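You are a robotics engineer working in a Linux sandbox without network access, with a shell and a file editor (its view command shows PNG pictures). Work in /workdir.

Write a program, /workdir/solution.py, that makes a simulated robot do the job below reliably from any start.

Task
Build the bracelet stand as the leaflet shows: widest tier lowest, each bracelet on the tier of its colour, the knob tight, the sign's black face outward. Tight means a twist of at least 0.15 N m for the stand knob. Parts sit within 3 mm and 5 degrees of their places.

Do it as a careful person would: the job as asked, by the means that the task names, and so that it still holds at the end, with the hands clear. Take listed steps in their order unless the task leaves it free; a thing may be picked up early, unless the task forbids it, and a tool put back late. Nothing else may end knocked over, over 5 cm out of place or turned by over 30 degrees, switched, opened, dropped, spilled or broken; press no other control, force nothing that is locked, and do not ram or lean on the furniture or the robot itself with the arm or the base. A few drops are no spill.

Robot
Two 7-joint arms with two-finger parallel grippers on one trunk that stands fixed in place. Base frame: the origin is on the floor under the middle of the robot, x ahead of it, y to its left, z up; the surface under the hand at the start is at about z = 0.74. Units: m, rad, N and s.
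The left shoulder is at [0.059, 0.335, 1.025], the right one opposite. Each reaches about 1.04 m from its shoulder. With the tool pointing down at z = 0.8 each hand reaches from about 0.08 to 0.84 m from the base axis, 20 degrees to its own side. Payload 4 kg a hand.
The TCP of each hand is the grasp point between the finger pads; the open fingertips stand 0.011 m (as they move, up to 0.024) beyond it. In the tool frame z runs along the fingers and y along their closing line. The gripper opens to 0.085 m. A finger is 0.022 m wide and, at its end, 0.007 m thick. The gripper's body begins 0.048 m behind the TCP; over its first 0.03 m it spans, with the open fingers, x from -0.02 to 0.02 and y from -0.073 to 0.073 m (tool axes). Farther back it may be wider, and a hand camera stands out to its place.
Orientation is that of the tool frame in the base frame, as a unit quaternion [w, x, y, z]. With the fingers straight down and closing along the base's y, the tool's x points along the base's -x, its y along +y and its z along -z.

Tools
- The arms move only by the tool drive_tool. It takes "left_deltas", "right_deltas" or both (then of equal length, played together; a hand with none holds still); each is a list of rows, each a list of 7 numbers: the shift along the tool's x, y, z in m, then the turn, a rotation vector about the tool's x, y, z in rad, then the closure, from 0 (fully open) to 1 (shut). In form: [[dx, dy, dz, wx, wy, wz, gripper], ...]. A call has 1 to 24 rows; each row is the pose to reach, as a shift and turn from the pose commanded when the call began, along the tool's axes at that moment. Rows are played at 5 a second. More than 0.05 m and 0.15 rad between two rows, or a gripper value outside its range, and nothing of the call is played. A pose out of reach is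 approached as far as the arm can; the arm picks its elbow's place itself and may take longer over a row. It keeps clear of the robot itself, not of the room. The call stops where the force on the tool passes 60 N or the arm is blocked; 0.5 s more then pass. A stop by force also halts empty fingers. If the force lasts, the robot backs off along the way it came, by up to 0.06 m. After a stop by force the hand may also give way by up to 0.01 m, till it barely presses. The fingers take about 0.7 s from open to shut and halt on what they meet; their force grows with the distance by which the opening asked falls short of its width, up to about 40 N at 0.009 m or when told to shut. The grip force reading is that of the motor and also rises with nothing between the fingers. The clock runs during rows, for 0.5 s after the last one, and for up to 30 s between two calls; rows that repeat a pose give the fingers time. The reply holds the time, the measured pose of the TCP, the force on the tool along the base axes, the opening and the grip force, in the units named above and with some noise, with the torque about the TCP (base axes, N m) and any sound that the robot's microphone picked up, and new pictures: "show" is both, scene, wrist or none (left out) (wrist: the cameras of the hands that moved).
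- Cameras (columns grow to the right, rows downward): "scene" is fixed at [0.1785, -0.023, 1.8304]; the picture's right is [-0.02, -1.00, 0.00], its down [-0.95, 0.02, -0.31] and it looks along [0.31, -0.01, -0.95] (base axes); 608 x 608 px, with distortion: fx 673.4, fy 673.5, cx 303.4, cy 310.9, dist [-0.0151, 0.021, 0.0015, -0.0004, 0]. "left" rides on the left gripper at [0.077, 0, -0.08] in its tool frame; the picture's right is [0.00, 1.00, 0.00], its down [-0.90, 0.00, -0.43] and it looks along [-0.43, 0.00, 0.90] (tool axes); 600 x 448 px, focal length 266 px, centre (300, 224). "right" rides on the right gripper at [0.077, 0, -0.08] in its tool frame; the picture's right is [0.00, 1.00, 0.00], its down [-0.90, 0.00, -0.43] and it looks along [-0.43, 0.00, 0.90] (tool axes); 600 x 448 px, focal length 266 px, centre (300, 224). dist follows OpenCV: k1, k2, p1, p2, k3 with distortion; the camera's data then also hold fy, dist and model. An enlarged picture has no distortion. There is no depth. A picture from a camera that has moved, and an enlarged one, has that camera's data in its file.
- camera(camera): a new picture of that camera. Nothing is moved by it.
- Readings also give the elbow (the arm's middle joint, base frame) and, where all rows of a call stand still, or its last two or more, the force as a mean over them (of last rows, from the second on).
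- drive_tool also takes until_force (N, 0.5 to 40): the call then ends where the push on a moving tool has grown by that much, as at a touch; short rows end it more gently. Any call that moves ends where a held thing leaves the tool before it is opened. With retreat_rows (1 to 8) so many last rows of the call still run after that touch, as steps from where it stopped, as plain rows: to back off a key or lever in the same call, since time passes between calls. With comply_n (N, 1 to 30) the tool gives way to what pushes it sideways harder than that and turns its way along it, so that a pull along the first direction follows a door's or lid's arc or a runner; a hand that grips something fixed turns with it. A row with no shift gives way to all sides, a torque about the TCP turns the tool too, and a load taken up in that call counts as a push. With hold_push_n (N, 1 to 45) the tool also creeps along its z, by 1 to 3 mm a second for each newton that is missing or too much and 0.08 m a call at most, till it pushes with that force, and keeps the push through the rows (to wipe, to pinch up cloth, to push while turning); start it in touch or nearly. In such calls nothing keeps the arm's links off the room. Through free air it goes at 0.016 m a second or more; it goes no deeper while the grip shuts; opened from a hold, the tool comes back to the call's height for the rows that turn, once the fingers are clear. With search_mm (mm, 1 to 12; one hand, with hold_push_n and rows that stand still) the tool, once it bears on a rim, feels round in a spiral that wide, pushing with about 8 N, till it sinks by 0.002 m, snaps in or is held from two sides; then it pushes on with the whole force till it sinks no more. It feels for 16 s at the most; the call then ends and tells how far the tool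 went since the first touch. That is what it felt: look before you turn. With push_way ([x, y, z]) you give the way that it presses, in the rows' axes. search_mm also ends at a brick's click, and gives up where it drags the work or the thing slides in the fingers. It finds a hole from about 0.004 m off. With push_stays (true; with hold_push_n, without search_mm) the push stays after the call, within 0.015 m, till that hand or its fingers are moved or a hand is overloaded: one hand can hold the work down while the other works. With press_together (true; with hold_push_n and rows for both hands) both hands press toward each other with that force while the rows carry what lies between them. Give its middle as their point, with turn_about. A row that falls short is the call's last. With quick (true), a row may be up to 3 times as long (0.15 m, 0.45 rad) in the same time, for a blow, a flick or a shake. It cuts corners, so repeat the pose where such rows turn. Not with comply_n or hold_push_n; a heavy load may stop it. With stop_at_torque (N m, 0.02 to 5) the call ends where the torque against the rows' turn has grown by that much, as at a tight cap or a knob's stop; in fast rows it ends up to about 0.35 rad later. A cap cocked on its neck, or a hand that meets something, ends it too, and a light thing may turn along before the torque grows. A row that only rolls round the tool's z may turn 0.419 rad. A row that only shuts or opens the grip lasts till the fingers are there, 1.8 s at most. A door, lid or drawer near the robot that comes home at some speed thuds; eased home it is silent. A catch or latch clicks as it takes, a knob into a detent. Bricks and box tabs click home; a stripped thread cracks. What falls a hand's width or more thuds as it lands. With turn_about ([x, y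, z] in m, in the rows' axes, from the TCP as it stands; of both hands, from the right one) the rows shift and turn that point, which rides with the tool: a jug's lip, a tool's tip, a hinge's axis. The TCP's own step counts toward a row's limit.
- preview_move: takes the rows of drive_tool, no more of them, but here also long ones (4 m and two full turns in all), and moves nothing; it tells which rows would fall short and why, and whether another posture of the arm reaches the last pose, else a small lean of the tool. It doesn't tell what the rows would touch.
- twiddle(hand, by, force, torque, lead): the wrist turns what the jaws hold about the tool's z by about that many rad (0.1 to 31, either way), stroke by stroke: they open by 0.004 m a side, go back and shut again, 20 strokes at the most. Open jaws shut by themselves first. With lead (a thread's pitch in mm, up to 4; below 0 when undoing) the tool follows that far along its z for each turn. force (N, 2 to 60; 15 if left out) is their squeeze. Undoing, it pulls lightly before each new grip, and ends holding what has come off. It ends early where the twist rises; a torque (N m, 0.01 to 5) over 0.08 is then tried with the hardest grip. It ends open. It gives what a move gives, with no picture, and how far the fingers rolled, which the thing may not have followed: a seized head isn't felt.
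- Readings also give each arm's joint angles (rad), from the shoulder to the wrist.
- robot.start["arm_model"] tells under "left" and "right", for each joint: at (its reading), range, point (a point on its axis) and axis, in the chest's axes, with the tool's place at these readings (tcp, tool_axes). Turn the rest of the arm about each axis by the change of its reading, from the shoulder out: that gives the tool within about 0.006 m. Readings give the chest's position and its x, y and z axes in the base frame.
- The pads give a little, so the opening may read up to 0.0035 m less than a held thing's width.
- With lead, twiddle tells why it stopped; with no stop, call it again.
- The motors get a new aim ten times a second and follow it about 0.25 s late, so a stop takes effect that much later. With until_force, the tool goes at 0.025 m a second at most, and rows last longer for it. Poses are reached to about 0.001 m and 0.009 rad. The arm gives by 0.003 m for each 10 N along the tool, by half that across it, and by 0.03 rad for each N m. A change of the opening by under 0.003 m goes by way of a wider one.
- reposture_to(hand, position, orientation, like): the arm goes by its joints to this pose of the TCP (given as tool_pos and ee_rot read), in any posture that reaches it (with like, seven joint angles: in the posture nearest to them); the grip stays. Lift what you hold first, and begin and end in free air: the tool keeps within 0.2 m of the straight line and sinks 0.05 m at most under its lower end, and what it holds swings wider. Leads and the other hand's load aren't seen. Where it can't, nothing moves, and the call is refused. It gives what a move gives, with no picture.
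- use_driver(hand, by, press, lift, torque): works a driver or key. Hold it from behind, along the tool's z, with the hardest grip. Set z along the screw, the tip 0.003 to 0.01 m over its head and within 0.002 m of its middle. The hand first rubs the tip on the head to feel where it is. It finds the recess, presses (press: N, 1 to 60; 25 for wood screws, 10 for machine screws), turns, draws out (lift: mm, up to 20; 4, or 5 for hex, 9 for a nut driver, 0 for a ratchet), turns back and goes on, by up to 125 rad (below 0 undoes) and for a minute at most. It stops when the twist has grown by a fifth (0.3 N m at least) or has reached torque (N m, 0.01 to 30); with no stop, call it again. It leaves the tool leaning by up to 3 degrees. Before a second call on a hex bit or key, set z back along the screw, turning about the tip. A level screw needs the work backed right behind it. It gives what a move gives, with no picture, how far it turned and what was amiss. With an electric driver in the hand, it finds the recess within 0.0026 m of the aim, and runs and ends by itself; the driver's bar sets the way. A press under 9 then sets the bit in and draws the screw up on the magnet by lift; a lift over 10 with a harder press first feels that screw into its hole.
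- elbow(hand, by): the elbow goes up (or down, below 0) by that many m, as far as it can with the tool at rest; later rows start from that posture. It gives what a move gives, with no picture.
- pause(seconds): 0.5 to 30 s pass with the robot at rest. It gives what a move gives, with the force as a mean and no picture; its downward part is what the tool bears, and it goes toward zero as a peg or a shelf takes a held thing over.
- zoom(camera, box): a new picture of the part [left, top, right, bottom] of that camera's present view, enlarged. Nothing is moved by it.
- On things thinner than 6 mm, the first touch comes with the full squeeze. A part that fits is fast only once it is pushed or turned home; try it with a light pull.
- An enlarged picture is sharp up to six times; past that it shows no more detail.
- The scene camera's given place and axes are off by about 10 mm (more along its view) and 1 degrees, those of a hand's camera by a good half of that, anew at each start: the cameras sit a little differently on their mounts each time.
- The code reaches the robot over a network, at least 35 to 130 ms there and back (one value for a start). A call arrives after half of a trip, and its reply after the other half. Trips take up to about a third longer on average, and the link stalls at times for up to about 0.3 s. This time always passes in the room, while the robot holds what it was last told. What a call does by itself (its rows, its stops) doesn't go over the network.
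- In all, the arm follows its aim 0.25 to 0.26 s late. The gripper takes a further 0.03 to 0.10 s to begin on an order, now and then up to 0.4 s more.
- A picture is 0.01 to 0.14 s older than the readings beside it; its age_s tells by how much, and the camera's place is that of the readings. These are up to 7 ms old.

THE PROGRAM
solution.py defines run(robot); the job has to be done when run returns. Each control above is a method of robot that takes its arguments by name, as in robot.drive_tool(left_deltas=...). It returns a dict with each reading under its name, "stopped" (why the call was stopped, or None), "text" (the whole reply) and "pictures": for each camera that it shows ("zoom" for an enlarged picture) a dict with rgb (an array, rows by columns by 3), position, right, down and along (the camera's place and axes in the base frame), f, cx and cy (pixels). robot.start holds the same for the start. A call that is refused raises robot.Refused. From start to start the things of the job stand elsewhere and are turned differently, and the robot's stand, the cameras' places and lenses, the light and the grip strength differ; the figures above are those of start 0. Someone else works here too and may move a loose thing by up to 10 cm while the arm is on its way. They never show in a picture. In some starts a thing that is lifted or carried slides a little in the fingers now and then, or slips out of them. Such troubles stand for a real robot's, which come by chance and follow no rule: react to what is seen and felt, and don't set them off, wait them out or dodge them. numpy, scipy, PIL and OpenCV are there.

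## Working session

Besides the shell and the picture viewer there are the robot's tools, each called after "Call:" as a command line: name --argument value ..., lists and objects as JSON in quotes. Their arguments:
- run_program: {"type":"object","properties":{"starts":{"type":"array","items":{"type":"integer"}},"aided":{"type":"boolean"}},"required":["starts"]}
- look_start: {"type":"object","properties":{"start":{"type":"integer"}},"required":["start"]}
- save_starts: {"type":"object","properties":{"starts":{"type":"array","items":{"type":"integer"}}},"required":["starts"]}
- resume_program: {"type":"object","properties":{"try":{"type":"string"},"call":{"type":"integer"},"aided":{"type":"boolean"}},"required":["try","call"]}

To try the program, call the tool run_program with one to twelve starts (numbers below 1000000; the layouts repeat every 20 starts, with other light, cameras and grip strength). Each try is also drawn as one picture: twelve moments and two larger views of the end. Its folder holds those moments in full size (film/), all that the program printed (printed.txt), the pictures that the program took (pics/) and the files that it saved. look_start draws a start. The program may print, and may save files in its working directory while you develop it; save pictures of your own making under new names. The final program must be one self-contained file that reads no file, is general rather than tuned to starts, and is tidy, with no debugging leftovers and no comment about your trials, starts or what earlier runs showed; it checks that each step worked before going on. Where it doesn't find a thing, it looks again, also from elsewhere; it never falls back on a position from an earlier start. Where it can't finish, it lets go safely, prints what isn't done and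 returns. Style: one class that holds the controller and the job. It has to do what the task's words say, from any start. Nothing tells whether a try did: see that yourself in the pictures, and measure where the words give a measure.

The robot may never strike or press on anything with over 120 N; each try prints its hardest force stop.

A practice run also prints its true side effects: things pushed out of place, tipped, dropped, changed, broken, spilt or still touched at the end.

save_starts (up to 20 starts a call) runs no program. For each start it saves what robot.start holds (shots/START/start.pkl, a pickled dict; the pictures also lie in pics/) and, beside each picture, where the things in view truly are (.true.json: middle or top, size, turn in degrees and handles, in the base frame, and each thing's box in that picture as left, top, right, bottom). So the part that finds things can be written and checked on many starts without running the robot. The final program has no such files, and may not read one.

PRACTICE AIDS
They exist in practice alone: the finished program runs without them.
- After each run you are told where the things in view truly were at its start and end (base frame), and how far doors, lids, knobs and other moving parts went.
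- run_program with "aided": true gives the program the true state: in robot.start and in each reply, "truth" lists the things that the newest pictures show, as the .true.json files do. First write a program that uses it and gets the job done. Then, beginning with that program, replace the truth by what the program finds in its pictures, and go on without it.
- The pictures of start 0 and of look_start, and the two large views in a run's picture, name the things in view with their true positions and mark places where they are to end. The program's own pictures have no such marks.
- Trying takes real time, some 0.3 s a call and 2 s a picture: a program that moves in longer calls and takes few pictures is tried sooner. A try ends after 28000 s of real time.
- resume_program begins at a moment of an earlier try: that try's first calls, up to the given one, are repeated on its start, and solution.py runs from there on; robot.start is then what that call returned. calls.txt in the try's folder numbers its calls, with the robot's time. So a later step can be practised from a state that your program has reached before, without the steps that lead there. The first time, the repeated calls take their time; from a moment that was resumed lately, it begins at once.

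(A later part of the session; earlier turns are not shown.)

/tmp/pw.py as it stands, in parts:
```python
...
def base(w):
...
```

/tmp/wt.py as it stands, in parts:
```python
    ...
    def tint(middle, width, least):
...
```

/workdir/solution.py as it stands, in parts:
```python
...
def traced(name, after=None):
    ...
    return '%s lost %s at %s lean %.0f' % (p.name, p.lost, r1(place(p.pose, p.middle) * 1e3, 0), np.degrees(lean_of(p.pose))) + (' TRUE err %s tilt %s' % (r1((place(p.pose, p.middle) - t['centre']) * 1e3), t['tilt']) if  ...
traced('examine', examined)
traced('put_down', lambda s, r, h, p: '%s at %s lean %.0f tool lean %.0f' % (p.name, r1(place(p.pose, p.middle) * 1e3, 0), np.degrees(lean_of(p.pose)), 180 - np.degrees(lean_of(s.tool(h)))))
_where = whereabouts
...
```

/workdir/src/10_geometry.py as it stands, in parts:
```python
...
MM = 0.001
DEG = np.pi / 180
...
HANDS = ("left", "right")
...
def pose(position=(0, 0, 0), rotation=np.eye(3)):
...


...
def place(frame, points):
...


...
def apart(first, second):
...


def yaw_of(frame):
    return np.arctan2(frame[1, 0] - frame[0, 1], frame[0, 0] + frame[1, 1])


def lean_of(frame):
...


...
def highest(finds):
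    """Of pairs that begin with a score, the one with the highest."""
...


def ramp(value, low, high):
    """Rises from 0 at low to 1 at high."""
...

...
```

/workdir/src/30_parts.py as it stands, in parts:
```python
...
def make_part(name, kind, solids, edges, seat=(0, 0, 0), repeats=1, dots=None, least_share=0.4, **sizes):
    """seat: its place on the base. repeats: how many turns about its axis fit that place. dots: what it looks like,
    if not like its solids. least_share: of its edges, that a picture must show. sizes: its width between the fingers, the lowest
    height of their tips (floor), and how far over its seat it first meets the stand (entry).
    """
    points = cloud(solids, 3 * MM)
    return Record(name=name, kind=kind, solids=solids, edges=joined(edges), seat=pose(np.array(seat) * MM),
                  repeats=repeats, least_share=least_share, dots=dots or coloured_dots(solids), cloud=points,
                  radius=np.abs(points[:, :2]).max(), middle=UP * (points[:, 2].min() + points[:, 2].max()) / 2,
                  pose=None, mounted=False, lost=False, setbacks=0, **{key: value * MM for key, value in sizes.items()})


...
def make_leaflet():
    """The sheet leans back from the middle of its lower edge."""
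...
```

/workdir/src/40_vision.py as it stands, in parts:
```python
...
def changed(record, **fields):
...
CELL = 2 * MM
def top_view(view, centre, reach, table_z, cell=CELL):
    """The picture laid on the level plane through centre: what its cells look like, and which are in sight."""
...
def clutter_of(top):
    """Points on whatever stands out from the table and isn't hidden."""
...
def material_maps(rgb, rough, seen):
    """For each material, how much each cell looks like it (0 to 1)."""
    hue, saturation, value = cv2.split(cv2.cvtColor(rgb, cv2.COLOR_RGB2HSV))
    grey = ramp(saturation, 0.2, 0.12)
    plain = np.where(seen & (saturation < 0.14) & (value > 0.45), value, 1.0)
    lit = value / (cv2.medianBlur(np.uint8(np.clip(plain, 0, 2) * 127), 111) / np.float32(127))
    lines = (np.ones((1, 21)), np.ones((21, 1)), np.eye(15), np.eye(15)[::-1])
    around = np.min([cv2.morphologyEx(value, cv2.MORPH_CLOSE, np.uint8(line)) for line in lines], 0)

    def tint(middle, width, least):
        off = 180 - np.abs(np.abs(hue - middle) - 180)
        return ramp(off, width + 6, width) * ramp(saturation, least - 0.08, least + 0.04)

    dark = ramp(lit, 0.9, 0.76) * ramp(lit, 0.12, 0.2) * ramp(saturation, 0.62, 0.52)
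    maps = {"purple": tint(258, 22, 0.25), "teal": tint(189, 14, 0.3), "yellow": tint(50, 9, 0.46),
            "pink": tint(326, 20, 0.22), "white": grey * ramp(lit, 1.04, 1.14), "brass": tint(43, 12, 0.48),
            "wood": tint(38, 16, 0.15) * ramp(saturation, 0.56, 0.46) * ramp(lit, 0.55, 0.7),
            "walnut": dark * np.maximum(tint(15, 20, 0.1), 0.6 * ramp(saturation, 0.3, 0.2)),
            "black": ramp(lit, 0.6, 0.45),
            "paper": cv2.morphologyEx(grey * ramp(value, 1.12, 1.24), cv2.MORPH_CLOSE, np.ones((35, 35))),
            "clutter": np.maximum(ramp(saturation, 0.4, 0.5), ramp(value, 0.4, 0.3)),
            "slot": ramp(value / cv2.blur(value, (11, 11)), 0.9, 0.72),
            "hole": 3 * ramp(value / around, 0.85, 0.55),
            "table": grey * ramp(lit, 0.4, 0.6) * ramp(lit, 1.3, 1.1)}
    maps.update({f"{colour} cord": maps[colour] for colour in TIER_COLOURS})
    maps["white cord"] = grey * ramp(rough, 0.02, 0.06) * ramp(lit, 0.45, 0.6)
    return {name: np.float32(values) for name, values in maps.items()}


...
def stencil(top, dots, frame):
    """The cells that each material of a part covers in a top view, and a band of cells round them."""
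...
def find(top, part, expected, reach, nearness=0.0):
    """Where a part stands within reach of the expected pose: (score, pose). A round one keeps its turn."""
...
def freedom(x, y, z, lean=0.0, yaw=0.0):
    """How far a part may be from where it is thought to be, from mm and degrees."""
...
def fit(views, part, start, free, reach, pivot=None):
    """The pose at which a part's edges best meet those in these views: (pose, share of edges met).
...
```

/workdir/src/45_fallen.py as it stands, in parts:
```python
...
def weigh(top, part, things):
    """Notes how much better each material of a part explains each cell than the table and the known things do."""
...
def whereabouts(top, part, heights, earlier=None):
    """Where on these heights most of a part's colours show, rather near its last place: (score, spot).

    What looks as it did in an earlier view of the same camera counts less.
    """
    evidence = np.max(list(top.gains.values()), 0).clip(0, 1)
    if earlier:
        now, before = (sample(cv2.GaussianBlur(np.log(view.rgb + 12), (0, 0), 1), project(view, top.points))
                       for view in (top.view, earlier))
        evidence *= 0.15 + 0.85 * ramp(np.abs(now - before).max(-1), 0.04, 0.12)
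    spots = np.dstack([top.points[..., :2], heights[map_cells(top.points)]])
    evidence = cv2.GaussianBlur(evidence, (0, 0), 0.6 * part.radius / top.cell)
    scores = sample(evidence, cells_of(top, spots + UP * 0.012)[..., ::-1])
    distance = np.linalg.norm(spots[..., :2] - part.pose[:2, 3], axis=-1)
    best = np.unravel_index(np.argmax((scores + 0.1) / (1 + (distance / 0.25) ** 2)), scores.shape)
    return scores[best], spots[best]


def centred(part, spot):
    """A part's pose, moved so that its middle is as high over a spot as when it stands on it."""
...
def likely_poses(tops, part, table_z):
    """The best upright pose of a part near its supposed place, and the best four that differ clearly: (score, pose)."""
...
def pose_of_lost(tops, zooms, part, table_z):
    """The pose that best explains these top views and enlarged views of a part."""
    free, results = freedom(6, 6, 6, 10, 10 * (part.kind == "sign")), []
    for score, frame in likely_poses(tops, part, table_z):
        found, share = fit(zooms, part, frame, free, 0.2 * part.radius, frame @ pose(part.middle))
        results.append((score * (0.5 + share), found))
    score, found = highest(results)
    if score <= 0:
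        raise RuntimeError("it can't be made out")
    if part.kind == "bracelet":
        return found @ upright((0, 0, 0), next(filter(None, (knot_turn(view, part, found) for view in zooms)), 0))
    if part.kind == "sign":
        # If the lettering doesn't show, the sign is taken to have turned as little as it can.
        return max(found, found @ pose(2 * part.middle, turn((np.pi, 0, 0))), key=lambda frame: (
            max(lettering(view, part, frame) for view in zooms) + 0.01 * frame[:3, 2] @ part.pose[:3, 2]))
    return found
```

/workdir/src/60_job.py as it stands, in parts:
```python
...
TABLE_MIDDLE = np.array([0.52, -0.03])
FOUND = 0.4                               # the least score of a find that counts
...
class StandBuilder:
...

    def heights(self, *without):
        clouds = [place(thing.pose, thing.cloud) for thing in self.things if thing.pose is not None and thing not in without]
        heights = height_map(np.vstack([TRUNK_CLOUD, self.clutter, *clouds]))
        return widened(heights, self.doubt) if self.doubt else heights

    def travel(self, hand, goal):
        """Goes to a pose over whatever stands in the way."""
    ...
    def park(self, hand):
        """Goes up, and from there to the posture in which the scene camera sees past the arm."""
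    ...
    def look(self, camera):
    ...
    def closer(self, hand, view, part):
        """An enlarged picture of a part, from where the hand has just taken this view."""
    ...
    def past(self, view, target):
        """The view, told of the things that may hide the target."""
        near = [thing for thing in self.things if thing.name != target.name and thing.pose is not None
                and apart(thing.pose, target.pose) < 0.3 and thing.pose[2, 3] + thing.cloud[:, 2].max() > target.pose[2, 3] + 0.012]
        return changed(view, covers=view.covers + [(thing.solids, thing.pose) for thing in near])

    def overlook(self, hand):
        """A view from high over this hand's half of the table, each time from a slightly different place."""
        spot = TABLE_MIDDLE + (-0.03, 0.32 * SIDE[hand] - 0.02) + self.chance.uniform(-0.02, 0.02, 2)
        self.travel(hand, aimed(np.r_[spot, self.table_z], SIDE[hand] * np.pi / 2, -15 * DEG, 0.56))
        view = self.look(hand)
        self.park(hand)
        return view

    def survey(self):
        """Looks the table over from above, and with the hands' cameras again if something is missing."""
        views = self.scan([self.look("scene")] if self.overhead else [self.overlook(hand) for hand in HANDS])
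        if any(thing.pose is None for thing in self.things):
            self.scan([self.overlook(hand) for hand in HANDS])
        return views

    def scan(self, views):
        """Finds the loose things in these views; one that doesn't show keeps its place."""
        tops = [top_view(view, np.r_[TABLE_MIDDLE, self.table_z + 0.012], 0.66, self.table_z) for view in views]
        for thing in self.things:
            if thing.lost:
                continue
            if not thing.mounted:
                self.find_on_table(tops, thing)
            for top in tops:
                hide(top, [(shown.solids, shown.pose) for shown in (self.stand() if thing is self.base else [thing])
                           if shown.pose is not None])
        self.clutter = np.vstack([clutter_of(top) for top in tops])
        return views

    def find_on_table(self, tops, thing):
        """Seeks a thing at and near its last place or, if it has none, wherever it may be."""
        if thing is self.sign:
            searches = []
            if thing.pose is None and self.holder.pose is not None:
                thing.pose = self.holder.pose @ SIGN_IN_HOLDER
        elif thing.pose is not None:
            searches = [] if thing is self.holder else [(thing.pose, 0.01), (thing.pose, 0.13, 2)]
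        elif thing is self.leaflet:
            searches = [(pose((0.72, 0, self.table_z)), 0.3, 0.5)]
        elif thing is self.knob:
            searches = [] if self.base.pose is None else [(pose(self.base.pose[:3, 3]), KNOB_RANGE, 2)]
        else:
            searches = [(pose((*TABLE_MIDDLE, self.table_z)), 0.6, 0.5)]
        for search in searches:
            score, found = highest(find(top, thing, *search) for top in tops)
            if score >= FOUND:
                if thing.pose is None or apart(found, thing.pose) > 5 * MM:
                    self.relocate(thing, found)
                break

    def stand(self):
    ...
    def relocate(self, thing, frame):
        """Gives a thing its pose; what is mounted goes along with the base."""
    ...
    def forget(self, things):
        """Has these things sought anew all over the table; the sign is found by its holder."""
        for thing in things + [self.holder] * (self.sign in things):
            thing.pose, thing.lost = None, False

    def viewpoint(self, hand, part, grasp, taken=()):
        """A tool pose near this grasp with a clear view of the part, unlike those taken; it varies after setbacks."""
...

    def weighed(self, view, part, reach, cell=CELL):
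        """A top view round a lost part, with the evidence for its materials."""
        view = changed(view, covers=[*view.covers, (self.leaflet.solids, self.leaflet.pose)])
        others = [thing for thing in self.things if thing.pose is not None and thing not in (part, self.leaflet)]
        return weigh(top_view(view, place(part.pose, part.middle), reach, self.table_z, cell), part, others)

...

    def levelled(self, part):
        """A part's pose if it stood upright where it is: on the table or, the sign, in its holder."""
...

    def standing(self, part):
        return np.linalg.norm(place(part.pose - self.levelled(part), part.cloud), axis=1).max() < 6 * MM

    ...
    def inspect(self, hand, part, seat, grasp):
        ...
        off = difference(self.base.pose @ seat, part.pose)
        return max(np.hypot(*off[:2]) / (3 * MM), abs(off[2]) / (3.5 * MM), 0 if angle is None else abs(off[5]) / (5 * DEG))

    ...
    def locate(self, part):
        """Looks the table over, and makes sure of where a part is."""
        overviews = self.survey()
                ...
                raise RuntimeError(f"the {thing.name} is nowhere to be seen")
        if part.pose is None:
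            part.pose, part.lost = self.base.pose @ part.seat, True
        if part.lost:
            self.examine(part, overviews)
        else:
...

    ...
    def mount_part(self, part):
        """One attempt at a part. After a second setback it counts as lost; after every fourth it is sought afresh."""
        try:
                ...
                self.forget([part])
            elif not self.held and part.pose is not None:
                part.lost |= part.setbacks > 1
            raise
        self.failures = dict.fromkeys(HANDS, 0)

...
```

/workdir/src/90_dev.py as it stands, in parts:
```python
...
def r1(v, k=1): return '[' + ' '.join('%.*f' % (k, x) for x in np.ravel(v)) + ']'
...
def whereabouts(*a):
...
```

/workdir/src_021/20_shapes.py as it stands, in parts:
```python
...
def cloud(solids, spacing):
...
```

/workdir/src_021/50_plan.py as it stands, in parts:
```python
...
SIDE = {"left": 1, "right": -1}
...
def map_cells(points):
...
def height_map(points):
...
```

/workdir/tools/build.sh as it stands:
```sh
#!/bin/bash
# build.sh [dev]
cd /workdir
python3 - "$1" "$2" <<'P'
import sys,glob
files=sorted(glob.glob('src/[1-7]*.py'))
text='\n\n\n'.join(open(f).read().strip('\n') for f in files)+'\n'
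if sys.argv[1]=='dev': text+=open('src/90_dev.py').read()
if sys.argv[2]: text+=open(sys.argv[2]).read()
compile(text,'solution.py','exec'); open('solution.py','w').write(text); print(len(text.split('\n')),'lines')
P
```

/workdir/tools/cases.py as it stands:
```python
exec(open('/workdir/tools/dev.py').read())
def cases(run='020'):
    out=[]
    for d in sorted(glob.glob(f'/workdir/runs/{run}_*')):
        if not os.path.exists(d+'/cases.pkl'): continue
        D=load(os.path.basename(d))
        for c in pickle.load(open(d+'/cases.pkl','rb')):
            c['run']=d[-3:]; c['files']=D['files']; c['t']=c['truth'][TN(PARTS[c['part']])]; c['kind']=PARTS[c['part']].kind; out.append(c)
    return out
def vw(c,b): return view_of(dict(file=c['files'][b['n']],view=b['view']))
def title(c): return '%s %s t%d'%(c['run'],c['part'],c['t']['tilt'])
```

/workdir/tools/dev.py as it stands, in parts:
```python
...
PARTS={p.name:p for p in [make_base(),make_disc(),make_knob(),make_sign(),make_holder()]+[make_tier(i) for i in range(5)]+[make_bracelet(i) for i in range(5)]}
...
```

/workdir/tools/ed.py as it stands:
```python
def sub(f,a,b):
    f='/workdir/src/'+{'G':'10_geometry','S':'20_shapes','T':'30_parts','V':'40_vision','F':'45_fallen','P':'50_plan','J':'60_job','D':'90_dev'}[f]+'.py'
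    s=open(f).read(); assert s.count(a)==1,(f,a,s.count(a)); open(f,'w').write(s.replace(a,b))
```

```bash
cd /workdir && cat > tools/sixtest.py <<'E'
exec(open('/workdir/tools/cases.py').read())
import sys
PARTS['leaflet']=make_leaflet()
def known(c): return [changed(PARTS[n],pose=p) for n,p in c['poses'].items() if p is not None]
def best(tops,zooms,part,z):
    free=freedom(6,6,6,10,10*(part.kind=='sign')); R=[]
    for score,frame in likely_poses(tops,part,z):
        f,sh=fit(zooms,part,frame,free,0.2*part.radius,frame@pose(part.middle)); R.append((score*(0.5+sh),score,sh,f))
    return highest(R)
for c in cases()[int(sys.argv[1])::2]:
    part=changed(PARTS[c['part']],pose=pose(c['spot'])); z=c['table_z']; al=known(c); th=[t for t in al if t.kind!='leaflet']
    v=vw(c,c['after']); v.covers=[(t.solids,t.pose) for t in al if t.kind=='leaflet']
    heights=np.maximum(height_map(np.vstack([place(t.pose,t.cloud) for t in th])),z)
    s,spot=whereabouts(weigh(top_view(v,np.r_[TABLE_MIDDLE,z+0.012],0.66,z),part,th),part,heights,vw(c,c['before']))
    views=[vw(c,b) for b in c['views']]; zooms=[vw(c,b) for b in c['zooms']]; out=[]
    cell=0.0007 if part.kind=='knob' else CELL
    part.pose=pose(spot); centre=place(part.pose,part.middle)
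    tops=[weigh(top_view(v,centre,70*cell,z,cell),part,th) for v in views]
    _,score,sh,f=best(tops,zooms,part,z); e=place(f,part.middle)-c['t']['centre']
    area=np.mean([sum(r.sum() for r in stencil(t,part.dots,f)[0].values()) for t in tops])*3
    print(c['kind'].ljust(8),title(c).ljust(24),'s %.2f'%s,'err',r1(e*1e3,0).ljust(12),'lean %3.0f'%np.degrees(lean_of(f)),'fill %.2f share %.2f'%(score/area,sh),flush=True)
E
(timeout 570 python3 tools/sixtest.py 0 > /tmp/o0 2>&1 & timeout 570 python3 tools/sixtest.py 1 > /tmp/o1 2>&1; wait; cat /tmp/o0 /tmp/o1 | sort | cut -c10-)
```

```text
200 pink bracelet t44    s 0.33 err [2 1 1]      lean  38 fill 0.62 share 0.71
201 purple bracelet t0   s 0.20 err [1 -2 -1]    lean   1 fill 0.62 share 0.74
202 purple bracelet t13  s 0.19 err [-0 -2 -1]   lean  13 fill 0.65 share 0.68
203 white bracelet t37   s 0.26 err [-2 -1 0]    lean  36 fill 0.66 share 0.73
205 yellow bracelet t21  s 0.21 err [3 -0 0]     lean  21 fill 0.67 share 0.62
208 teal bracelet t42    s 0.35 err [-0 1 0]     lean  43 fill 0.69 share 0.80
209 teal bracelet t15    s 0.22 err [-2 1 -1]    lean  15 fill 0.62 share 0.79
200 top disc t20         s 0.75 err [1 -0 -0]    lean  20 fill 0.84 share 0.68
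201 top disc t0          s 0.16 err [-12 4 -13]  lean   5 fill 0.29 share 0.21
202 top disc t10         s 0.25 err [18 1 -0]    lean  20 fill 0.18 share 0.16
203 top disc t0          s 0.00 err [0 0 0]      lean   0 fill 0.02 share 0.70
205 top disc t30         s 0.77 err [-0 0 0]     lean  29 fill 0.68 share 0.60
207 top disc t7          s 0.69 err [-0 -0 -0]   lean   7 fill 0.52 share 0.70
208 top disc t0          s 0.08 err [0 0 -0]     lean   0 fill 0.32 share 0.81
210 top disc t35         s 0.68 err [-0 -0 -0]   lean  35 fill 0.62 share 0.78
200 knob t180            s 0.80 err [-0 0 0]     lean 179 fill 0.92 share 0.78
201 knob t0              s 0.73 err [-1 1 -0]    lean   2 fill 0.75 share 0.61
202 knob t180            s 0.70 err [1 0 0]      lean 179 fill 0.88 share 0.92
203 knob t0              s 0.69 err [-0 -0 1]    lean   1 fill 0.77 share 0.77
205 knob t154            s 0.77 err [-0 -0 1]    lean 152 fill 0.62 share 0.92
207 knob t0              s 0.71 err [-0 0 0]     lean   1 fill 0.72 share 0.62
208 knob t0              s 0.66 err [-0 -0 1]    lean   2 fill 0.72 share 0.76
210 knob t0              s 0.67 err [-1 -0 0]    lean   1 fill 0.67 share 0.66
211 knob t0              s 0.70 err [0 0 1]      lean   2 fill 0.79 share 0.74
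200 sign t102            s 0.47 err [1 -0 -1]    lean 102 fill 0.46 share 0.95
201 sign t58             s 0.57 err [-0 -1 -1]   lean 122 fill 0.85 share 0.64
202 sign t90             s 0.38 err [-0 0 0]     lean  90 fill 0.51 share 0.70
203 sign t91             s 0.47 err [-0 0 -1]    lean  88 fill 0.34 share 0.93
205 sign t90             s 0.63 err [-0 -0 1]    lean  88 fill 0.63 share 0.70
207 sign t75             s 0.55 err [0 0 -1]     lean  75 fill 0.53 share 0.64
208 sign t0              s 0.32 err [-0 0 -0]    lean   1 fill 0.57 share 0.80
209 sign t90             s 0.34 err [0 -0 -0]    lean  90 fill 0.48 share 0.73
200 purple tier t30      s 0.47 err [0 -1 -1]    lean  31 fill 0.49 share 0.96
200 teal tier t14        s 0.58 err [-1 0 -1]    lean  14 fill 0.67 share 0.96
200 white tier t3        s 0.65 err [-0 -0 0]    lean   3 fill 0.55 share 0.97
201 pink tier t13        s 0.66 err [-0 -0 -1]   lean  13 fill 0.72 share 0.98
201 yellow tier t50      s 0.45 err [0 -0 -0]    lean  50 fill 0.64 share 0.76
202 pink tier t31        s 0.59 err [-0 -0 -1]   lean  31 fill 0.68 share 0.98
202 white tier t0        s 0.65 err [0 -0 -1]    lean   0 fill 0.54 share 0.97
202 yellow tier t7       s 0.70 err [0 0 -0]     lean   7 fill 0.73 share 0.94
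203 pink tier t0         s 0.66 err [0 -0 0]     lean   0 fill 0.72 share 0.97
203 purple tier t11      s 0.62 err [0 0 -0]     lean  11 fill 0.73 share 0.98
203 teal tier t11        s 0.65 err [-0 0 0]     lean  11 fill 0.68 share 0.90
205 purple tier t14      s 0.69 err [0 0 -0]     lean  14 fill 0.71 share 0.98
205 white tier t126      s 0.78 err [4 -2 6]     lean 118 fill 0.59 share 0.23
207 pink tier t23        s 0.59 err [0 0 0]      lean  24 fill 0.66 share 0.90
207 purple tier t0       s 0.61 err [0 1 0]      lean   0 fill 0.60 share 1.00
207 white tier t92       s 0.32 err [-39 -25 -31] lean   1 fill -0.00 share 0.05
208 pink tier t12        s 0.70 err [-0 0 -1]    lean  12 fill 0.61 share 0.97
208 white tier t22       s 0.63 err [-1 -0 -1]   lean  23 fill 0.54 share 0.97
208 yellow tier t145     s 0.67 err [-3 -4 15]   lean 117 fill 0.60 share 0.05
210 white tier t28       s 0.47 err [-0 -0 0]    lean  28 fill 0.34 share 0.90
```

```bash
cd /workdir && cp -r src src_029 && python3 - <<'E'
exec(open('/workdir/tools/ed.py').read())
# walnut under sheen
sub('V','''    dark = ramp(lit, 0.9, 0.76) * ramp(lit, 0.12, 0.2) * ramp(saturation, 0.62, 0.52)
''','''    dark, dull = ramp(lit, 0.9, 0.76) * ramp(lit, 0.12, 0.2) * ramp(saturation, 0.62, 0.52), ramp(saturation, 0.3, 0.2)
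    sheen = ramp(lit, 0.95, 0.83) * ramp(lit, 0.12, 0.2) * dull * tint(320, 40, 0.05)
''')
sub('V','''"walnut": dark * np.maximum(tint(15, 20, 0.1), 0.6 * ramp(saturation, 0.3, 0.2)),''','''"walnut": np.maximum(dark * np.maximum(tint(15, 20, 0.1), 0.6 * dull), sheen),''')
sub('G','''def yaw_of(frame):''','''def displacement(points, first, second):
    """The farthest that any of these points moves between two frames."""
    return np.linalg.norm(place(first - second, points), axis=1).max()


def yaw_of(frame):''')
sub('J','''            score, found = highest(find(top, thing, *search) for top in tops)
            if score >= FOUND:
                if thing.pose is None or apart(found, thing.pose) > 5 * MM:
                    self.relocate(thing, found)
                break
''','''            score, found = highest(self.spot(top, thing, search) for top in tops)
            if score >= FOUND:
                if thing.pose is None or displacement(thing.cloud, found, thing.pose) > 7 * MM:
                    self.relocate(thing, found)
                break

    def spot(self, top, thing, search):
        """Finds a thing by its colours, and the base, whose gloss may wash them out, by its edges too: (score, pose)."""
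        score, found = find(top, thing, *search)
        if thing is self.base:
            view = self.past(top.view, changed(thing, pose=found))
            found, share = fit([view], thing, found, freedom(8, 8, 0.3, 0, 5), 9 * MM)
            score = max(score, (score + share) / 2)
        return score, found
''')
sub('J','''        return np.linalg.norm(place(part.pose - self.levelled(part), part.cloud), axis=1).max() < 6 * MM''','''        return displacement(part.cloud, part.pose, self.levelled(part)) < 6 * MM''')
# overlook
sub('J','''    def overlook(self, hand):
        """A view from high over this hand's half of the table, each time from a slightly different place."""
        spot = TABLE_MIDDLE + (-0.03, 0.32 * SIDE[hand] - 0.02) + self.chance.uniform(-0.02, 0.02, 2)
''','''    def overlook(self, hand, again=False):
        """A view from high over this hand's half of the table; when looking again, from a little farther out."""
        spot = TABLE_MIDDLE + (-0.03, 0.32 * SIDE[hand] - 0.02)
        spot += again * self.chance.uniform((-0.03, 0.02), (0.03, 0.07)) * (1, SIDE[hand])
''')
sub('J','''            self.scan([self.overlook(hand) for hand in HANDS])
        return views''','''            self.scan([self.overlook(hand, again=True) for hand in HANDS])
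        return views''')
sub('J','''        self.clutter = np.vstack([clutter_of(top) for top in tops])
        return views
''','''        self.clutter = np.vstack([clutter_of(top) for top in tops])
''')
sub('J','''        views = self.scan([self.look("scene")] if self.overhead else [self.overlook(hand) for hand in HANDS])
''','''        views = [self.look("scene")] if self.overhead else [self.overlook(hand) for hand in HANDS]
        self.scan(views)
''')
# misses
sub('T','pose=None, mounted=False, lost=False, setbacks=0,','pose=None, mounted=False, lost=False, setbacks=0, misses=[],')
sub('J','''thing.pose, thing.lost = None, False''','''thing.pose, thing.lost, thing.misses = None, False, []''')
sub('F','''    What looks as it did in an earlier view of the same camera counts less.
''','''    What looks as it did in an earlier view of the same camera counts less, as do spots that were examined in vain.
''')
sub('F','''    distance = np.linalg.norm(spots[..., :2] - part.pose[:2, 3], axis=-1)
    best = np.unravel_index(np.argmax((scores + 0.1) / (1 + (distance / 0.25) ** 2)), scores.shape)
''','''    for miss in part.misses:
        scores *= 1 - 0.65 * ramp(np.linalg.norm(spots[..., :2] - miss[:2], axis=-1), 0.08, 0.05)
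    distance = np.linalg.norm(spots[..., :2] - part.pose[:2, 3], axis=-1)
    best = np.unravel_index(np.argmax((scores + 0.05) / (1 + (distance / 0.35) ** 2)), scores.shape)
''')
sub('F','''    """The pose that best explains these top views and enlarged views of a part."""''','''    """The pose that best explains these top views and enlarged views of a part; None if it doesn't show in them."""''')
sub('F','''        results.append((score * (0.5 + share), found))
    score, found = highest(results)
    if score <= 0:
        raise RuntimeError("it can't be made out")
''','''        results.append((score * (0.5 + share) * (share > part.least_share), found))
    score, found = highest(results)
    if score <= 0:
        return None
''')
s=open('src/60_job.py').read()
a=s.index('    def weighed('); b=s.index('    def levelled(')
s=s[:a]+'''    def weighed(self, view, part, centre, reach, cell=CELL):
        """A top view with the evidence for a lost part's materials."""
        view = changed(view, covers=[*view.covers, (self.leaflet.solids, self.leaflet.pose)])
        others = [thing for thing in self.things if thing.pose is not None and thing not in (part, self.leaflet)]
        return weigh(top_view(view, centre, reach, self.table_z, cell), part, others)

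    def look_round(self, part):
        """Views of a lost part from three sides, and enlarged ones."""
        hand = min(HANDS, key=lambda hand: self.failures[hand] // 3 - SIDE[hand] * part.pose[1, 3] / 0.2)
        views, zooms = [], []
        for _ in range(3):
            self.travel(hand, self.viewpoint(hand, part, self.commanded[hand], views))
            views.append(self.look(hand))
            zooms.append(self.closer(hand, views[-1], part))
        self.park(hand)
        return views, zooms

    def trace(self, part, overviews):
        """The spot on which a lost part most likely lies, by the views from above or else by a look round its last place."""
        heights, last = np.maximum(self.heights(part, self.leaflet), self.table_z), place(part.pose, part.middle)
        part.pose = centred(part, np.r_[last[:2], heights[map_cells(last)]])
        middle = np.r_[TABLE_MIDDLE, self.table_z + 0.012]
        score, spot = highest(whereabouts(self.weighed(view, part, middle, 0.6), part, heights, earlier)
                              for view, earlier in zip_longest(overviews, self.earlier_views))
        if score < 0.15:
            middle = place(part.pose, part.middle)
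            _, spot = highest(whereabouts(self.weighed(view, part, middle, 0.18), part, heights)
                              for view in self.look_round(part)[0])
        return spot

    def examine(self, part, overviews):
        """Finds where and how a lost part lies."""
        clutter, self.clutter = self.clutter, self.clutter[:0]
        spot = self.trace(part, overviews)
        self.clutter = clutter[np.linalg.norm(clutter - spot, axis=1) > 0.09]
        last, part.pose = part.pose, centred(part, spot)
        views, zooms = self.look_round(part)
        cell = 0.7 * MM if part is self.knob else CELL
        tops = [self.weighed(view, part, spot + part.middle, 70 * cell, cell) for view in views]
        part.pose = pose_of_lost(tops, zooms, part, self.table_z)
        if part.pose is None:
            part.pose, part.misses = last, [*part.misses, spot]
            raise RuntimeError("it can't be made out")
        if self.standing(part):
            part.pose, part.lost = self.levelled(part), False

'''+s[b:]
open('src/60_job.py','w').write(s)
sub('J','''        if part.pose is None:
            part.pose, part.lost = self.base.pose @ part.seat, True
        if part.lost:
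''','''        part.lost |= part.pose is None or part.setbacks > 1
        if part.pose is None:
            part.pose = self.base.pose @ part.seat
        if part.lost:
''')
sub('J','''"""Looks the table over, and makes sure of where a part is."""''','''"""Looks the table over, and makes sure of where a part is; after a second setback it counts as lost."""''')
sub('J','''"""One attempt at a part. After a second setback it counts as lost; after every fourth it is sought afresh."""''','''"""One attempt at a part; after every fourth setback it is sought afresh."""''')
sub('J','''            elif not self.held and part.pose is not None:
                part.lost |= part.setbacks > 1
''','')
sub('J','''        return max(np.hypot(*off[:2]) / (3 * MM), abs(off[2]) / (3.5 * MM), 0 if angle is None else abs(off[5]) / (5 * DEG))''','''        aside = (8 if part.kind in ("tier", "disc") else 3) * MM      # these get so low only on their peg or stud
        return max(np.hypot(*off[:2]) / aside, abs(off[2]) / (3.5 * MM), 0 if angle is None else abs(off[5]) / (5 * DEG))''')
E
grep -n "part.pose is None\|thing not in\|self.sign in things" src/60_job.py | head -20; python3 -c "
from types import SimpleNamespace as R
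import numpy as np
a=R(name='a',x=np.eye(4)); b=R(name='b',x=np.eye(4)); print(a in [b,a], a not in (b,))"
```

```text
134:        clouds = [place(thing.pose, thing.cloud) for thing in self.things if thing.pose is not None and thing not in without]
320:        for thing in things + [self.holder] * (self.sign in things):
376:        others = [thing for thing in self.things if thing.pose is not None and thing not in (part, self.leaflet)]
413:        if part.pose is None:
711:        part.lost |= part.pose is None or part.setbacks > 1
712:        if part.pose is None:
True True
```

```bash
cd /workdir && python3 - <<'E'
exec(open('/workdir/tools/ed.py').read())
sub('J','''    def heights(self, *without):
        clouds = [place(thing.pose, thing.cloud) for thing in self.things if thing.pose is not None and thing not in without]
''','''    def others(self, *without):
        """The things whose poses are known, but for these."""
        names = [thing.name for thing in without]
        return [thing for thing in self.things if thing.pose is not None and thing.name not in names]

    def heights(self, *without):
        clouds = [place(thing.pose, thing.cloud) for thing in self.others(*without)]
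''')
sub('J','''        near = [thing for thing in self.things if thing.name != target.name and thing.pose is not None
                and apart(thing.pose, target.pose) < 0.3 and thing.pose[2, 3] + thing.cloud[:, 2].max() > target.pose[2, 3] + 0.012]
''','''        near = [thing for thing in self.others(target) if apart(thing.pose, target.pose) < 0.3
                and thing.pose[2, 3] + thing.cloud[:, 2].max() > target.pose[2, 3] + 0.012]
''')
sub('J','''        others = [thing for thing in self.things if thing.pose is not None and thing not in (part, self.leaflet)]
        return weigh(top_view(view, centre, reach, self.table_z, cell), part, others)
''','''        return weigh(top_view(view, centre, reach, self.table_z, cell), part, self.others(part, self.leaflet))
''')
sub('J','''        last, part.pose = part.pose, centred(part, spot)
        views, zooms = self.look_round(part)
''','''        part.misses.append(spot)
        guess = changed(part, pose=centred(part, spot))
        views, zooms = self.look_round(guess)
''')
sub('J','''        part.pose = pose_of_lost(tops, zooms, part, self.table_z)
        if part.pose is None:
            part.pose, part.misses = last, [*part.misses, spot]
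            raise RuntimeError("it can't be made out")
''','''        part.pose, part.misses = pose_of_lost(tops, zooms, guess, self.table_z), []
''')
sub('F','''enlarged views of a part; None if it doesn't show in them."""''','''enlarged views of a part."""''')
sub('F','''    if score <= 0:
        return None
''','''    if score <= 0:
        raise RuntimeError("it can't be made out")
''')
E
cat > tools/loctest.py <<'E'
exec(open('/workdir/tools/cases.py').read())
import sys
PARTS['leaflet']=make_leaflet()
def known(c): return [changed(PARTS[n],pose=p) for n,p in c['poses'].items() if p is not None]
for c in cases()[int(sys.argv[1])::2]:
    part=changed(PARTS[c['part']],pose=pose(c['spot'])); v=vw(c,c['after']); z=c['table_z']; th=known(c); t0=time.time()
    v.covers=[(t.solids,t.pose) for t in th if t.kind=='leaflet']
    top=weigh(top_view(v,np.r_[TABLE_MIDDLE,z+0.012],0.6,z),part,[t for t in th if t.kind!='leaflet'])
    heights=np.maximum(height_map(np.vstack([place(t.pose,t.cloud) for t in th if t.kind!='leaflet'])),z)
    out=[]
    for e in (vw(c,c['before']),None):
        s,spot=whereabouts(top,part,heights,e); d=spot-c['t']['centre']; out.append('%.2f %s'%(s,'BAD %.0f'%(np.linalg.norm(d[:2])*1e3) if np.linalg.norm(d[:2])>0.03 else '   '))
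    if 'BAD' in str(out) or s<0.2: print(title(c).ljust(26),*out,'fell %.0f'%(np.linalg.norm(c['spot'][:2]-c['t']['centre'][:2])*1e3),'%.1fs'%(time.time()-t0))
E
(timeout 570 python3 tools/loctest.py 0 > /tmp/o0 2>&1 & timeout 570 python3 tools/loctest.py 1 > /tmp/o1 2>&1; wait; cat /tmp/o0 /tmp/o1 | sort)
```

```text
201 top disc t0            0.21     0.56 BAD 233 fell 2 1.9s
202 purple bracelet t13    0.19     0.19     fell 7 2.0s
202 top disc t10           0.26 BAD 37 0.56 BAD 335 fell 13 1.9s
203 top disc t0            0.08 BAD 323 0.53 BAD 330 fell 3 2.1s
207 white tier t92         0.32     0.72 BAD 215 fell 76 2.1s
208 sign t0                0.32     0.81 BAD 382 fell 74 1.9s
208 top disc t0            0.27     0.52 BAD 223 fell 2 2.1s
209 sign t90               0.34     0.96 BAD 444 fell 127 1.9s
210 white tier t28         0.47     0.59 BAD 133 fell 17 1.9s
211 sign t180              0.26     0.96 BAD 382 fell 129 1.9s
211 white tier t48         0.21     0.88 BAD 377 fell 52 1.9s
213 sign t0                0.38     0.97 BAD 410 fell 53 2.0s
```

```bash
cd /workdir && python3 - <<'E'
exec(open('/workdir/tools/ed.py').read())
sub('D',"traced('examine', examined)","traced('examine', examined)\ntraced('trace', lambda s, r, p, v: '%s at %s' % (p.name, r1(r * 1e3, 0)))")
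E
tools/build.sh dev exp/drops2.py && python3 -m pyflakes solution.py 2>/dev/null | head
```

```text
2038 lines
```

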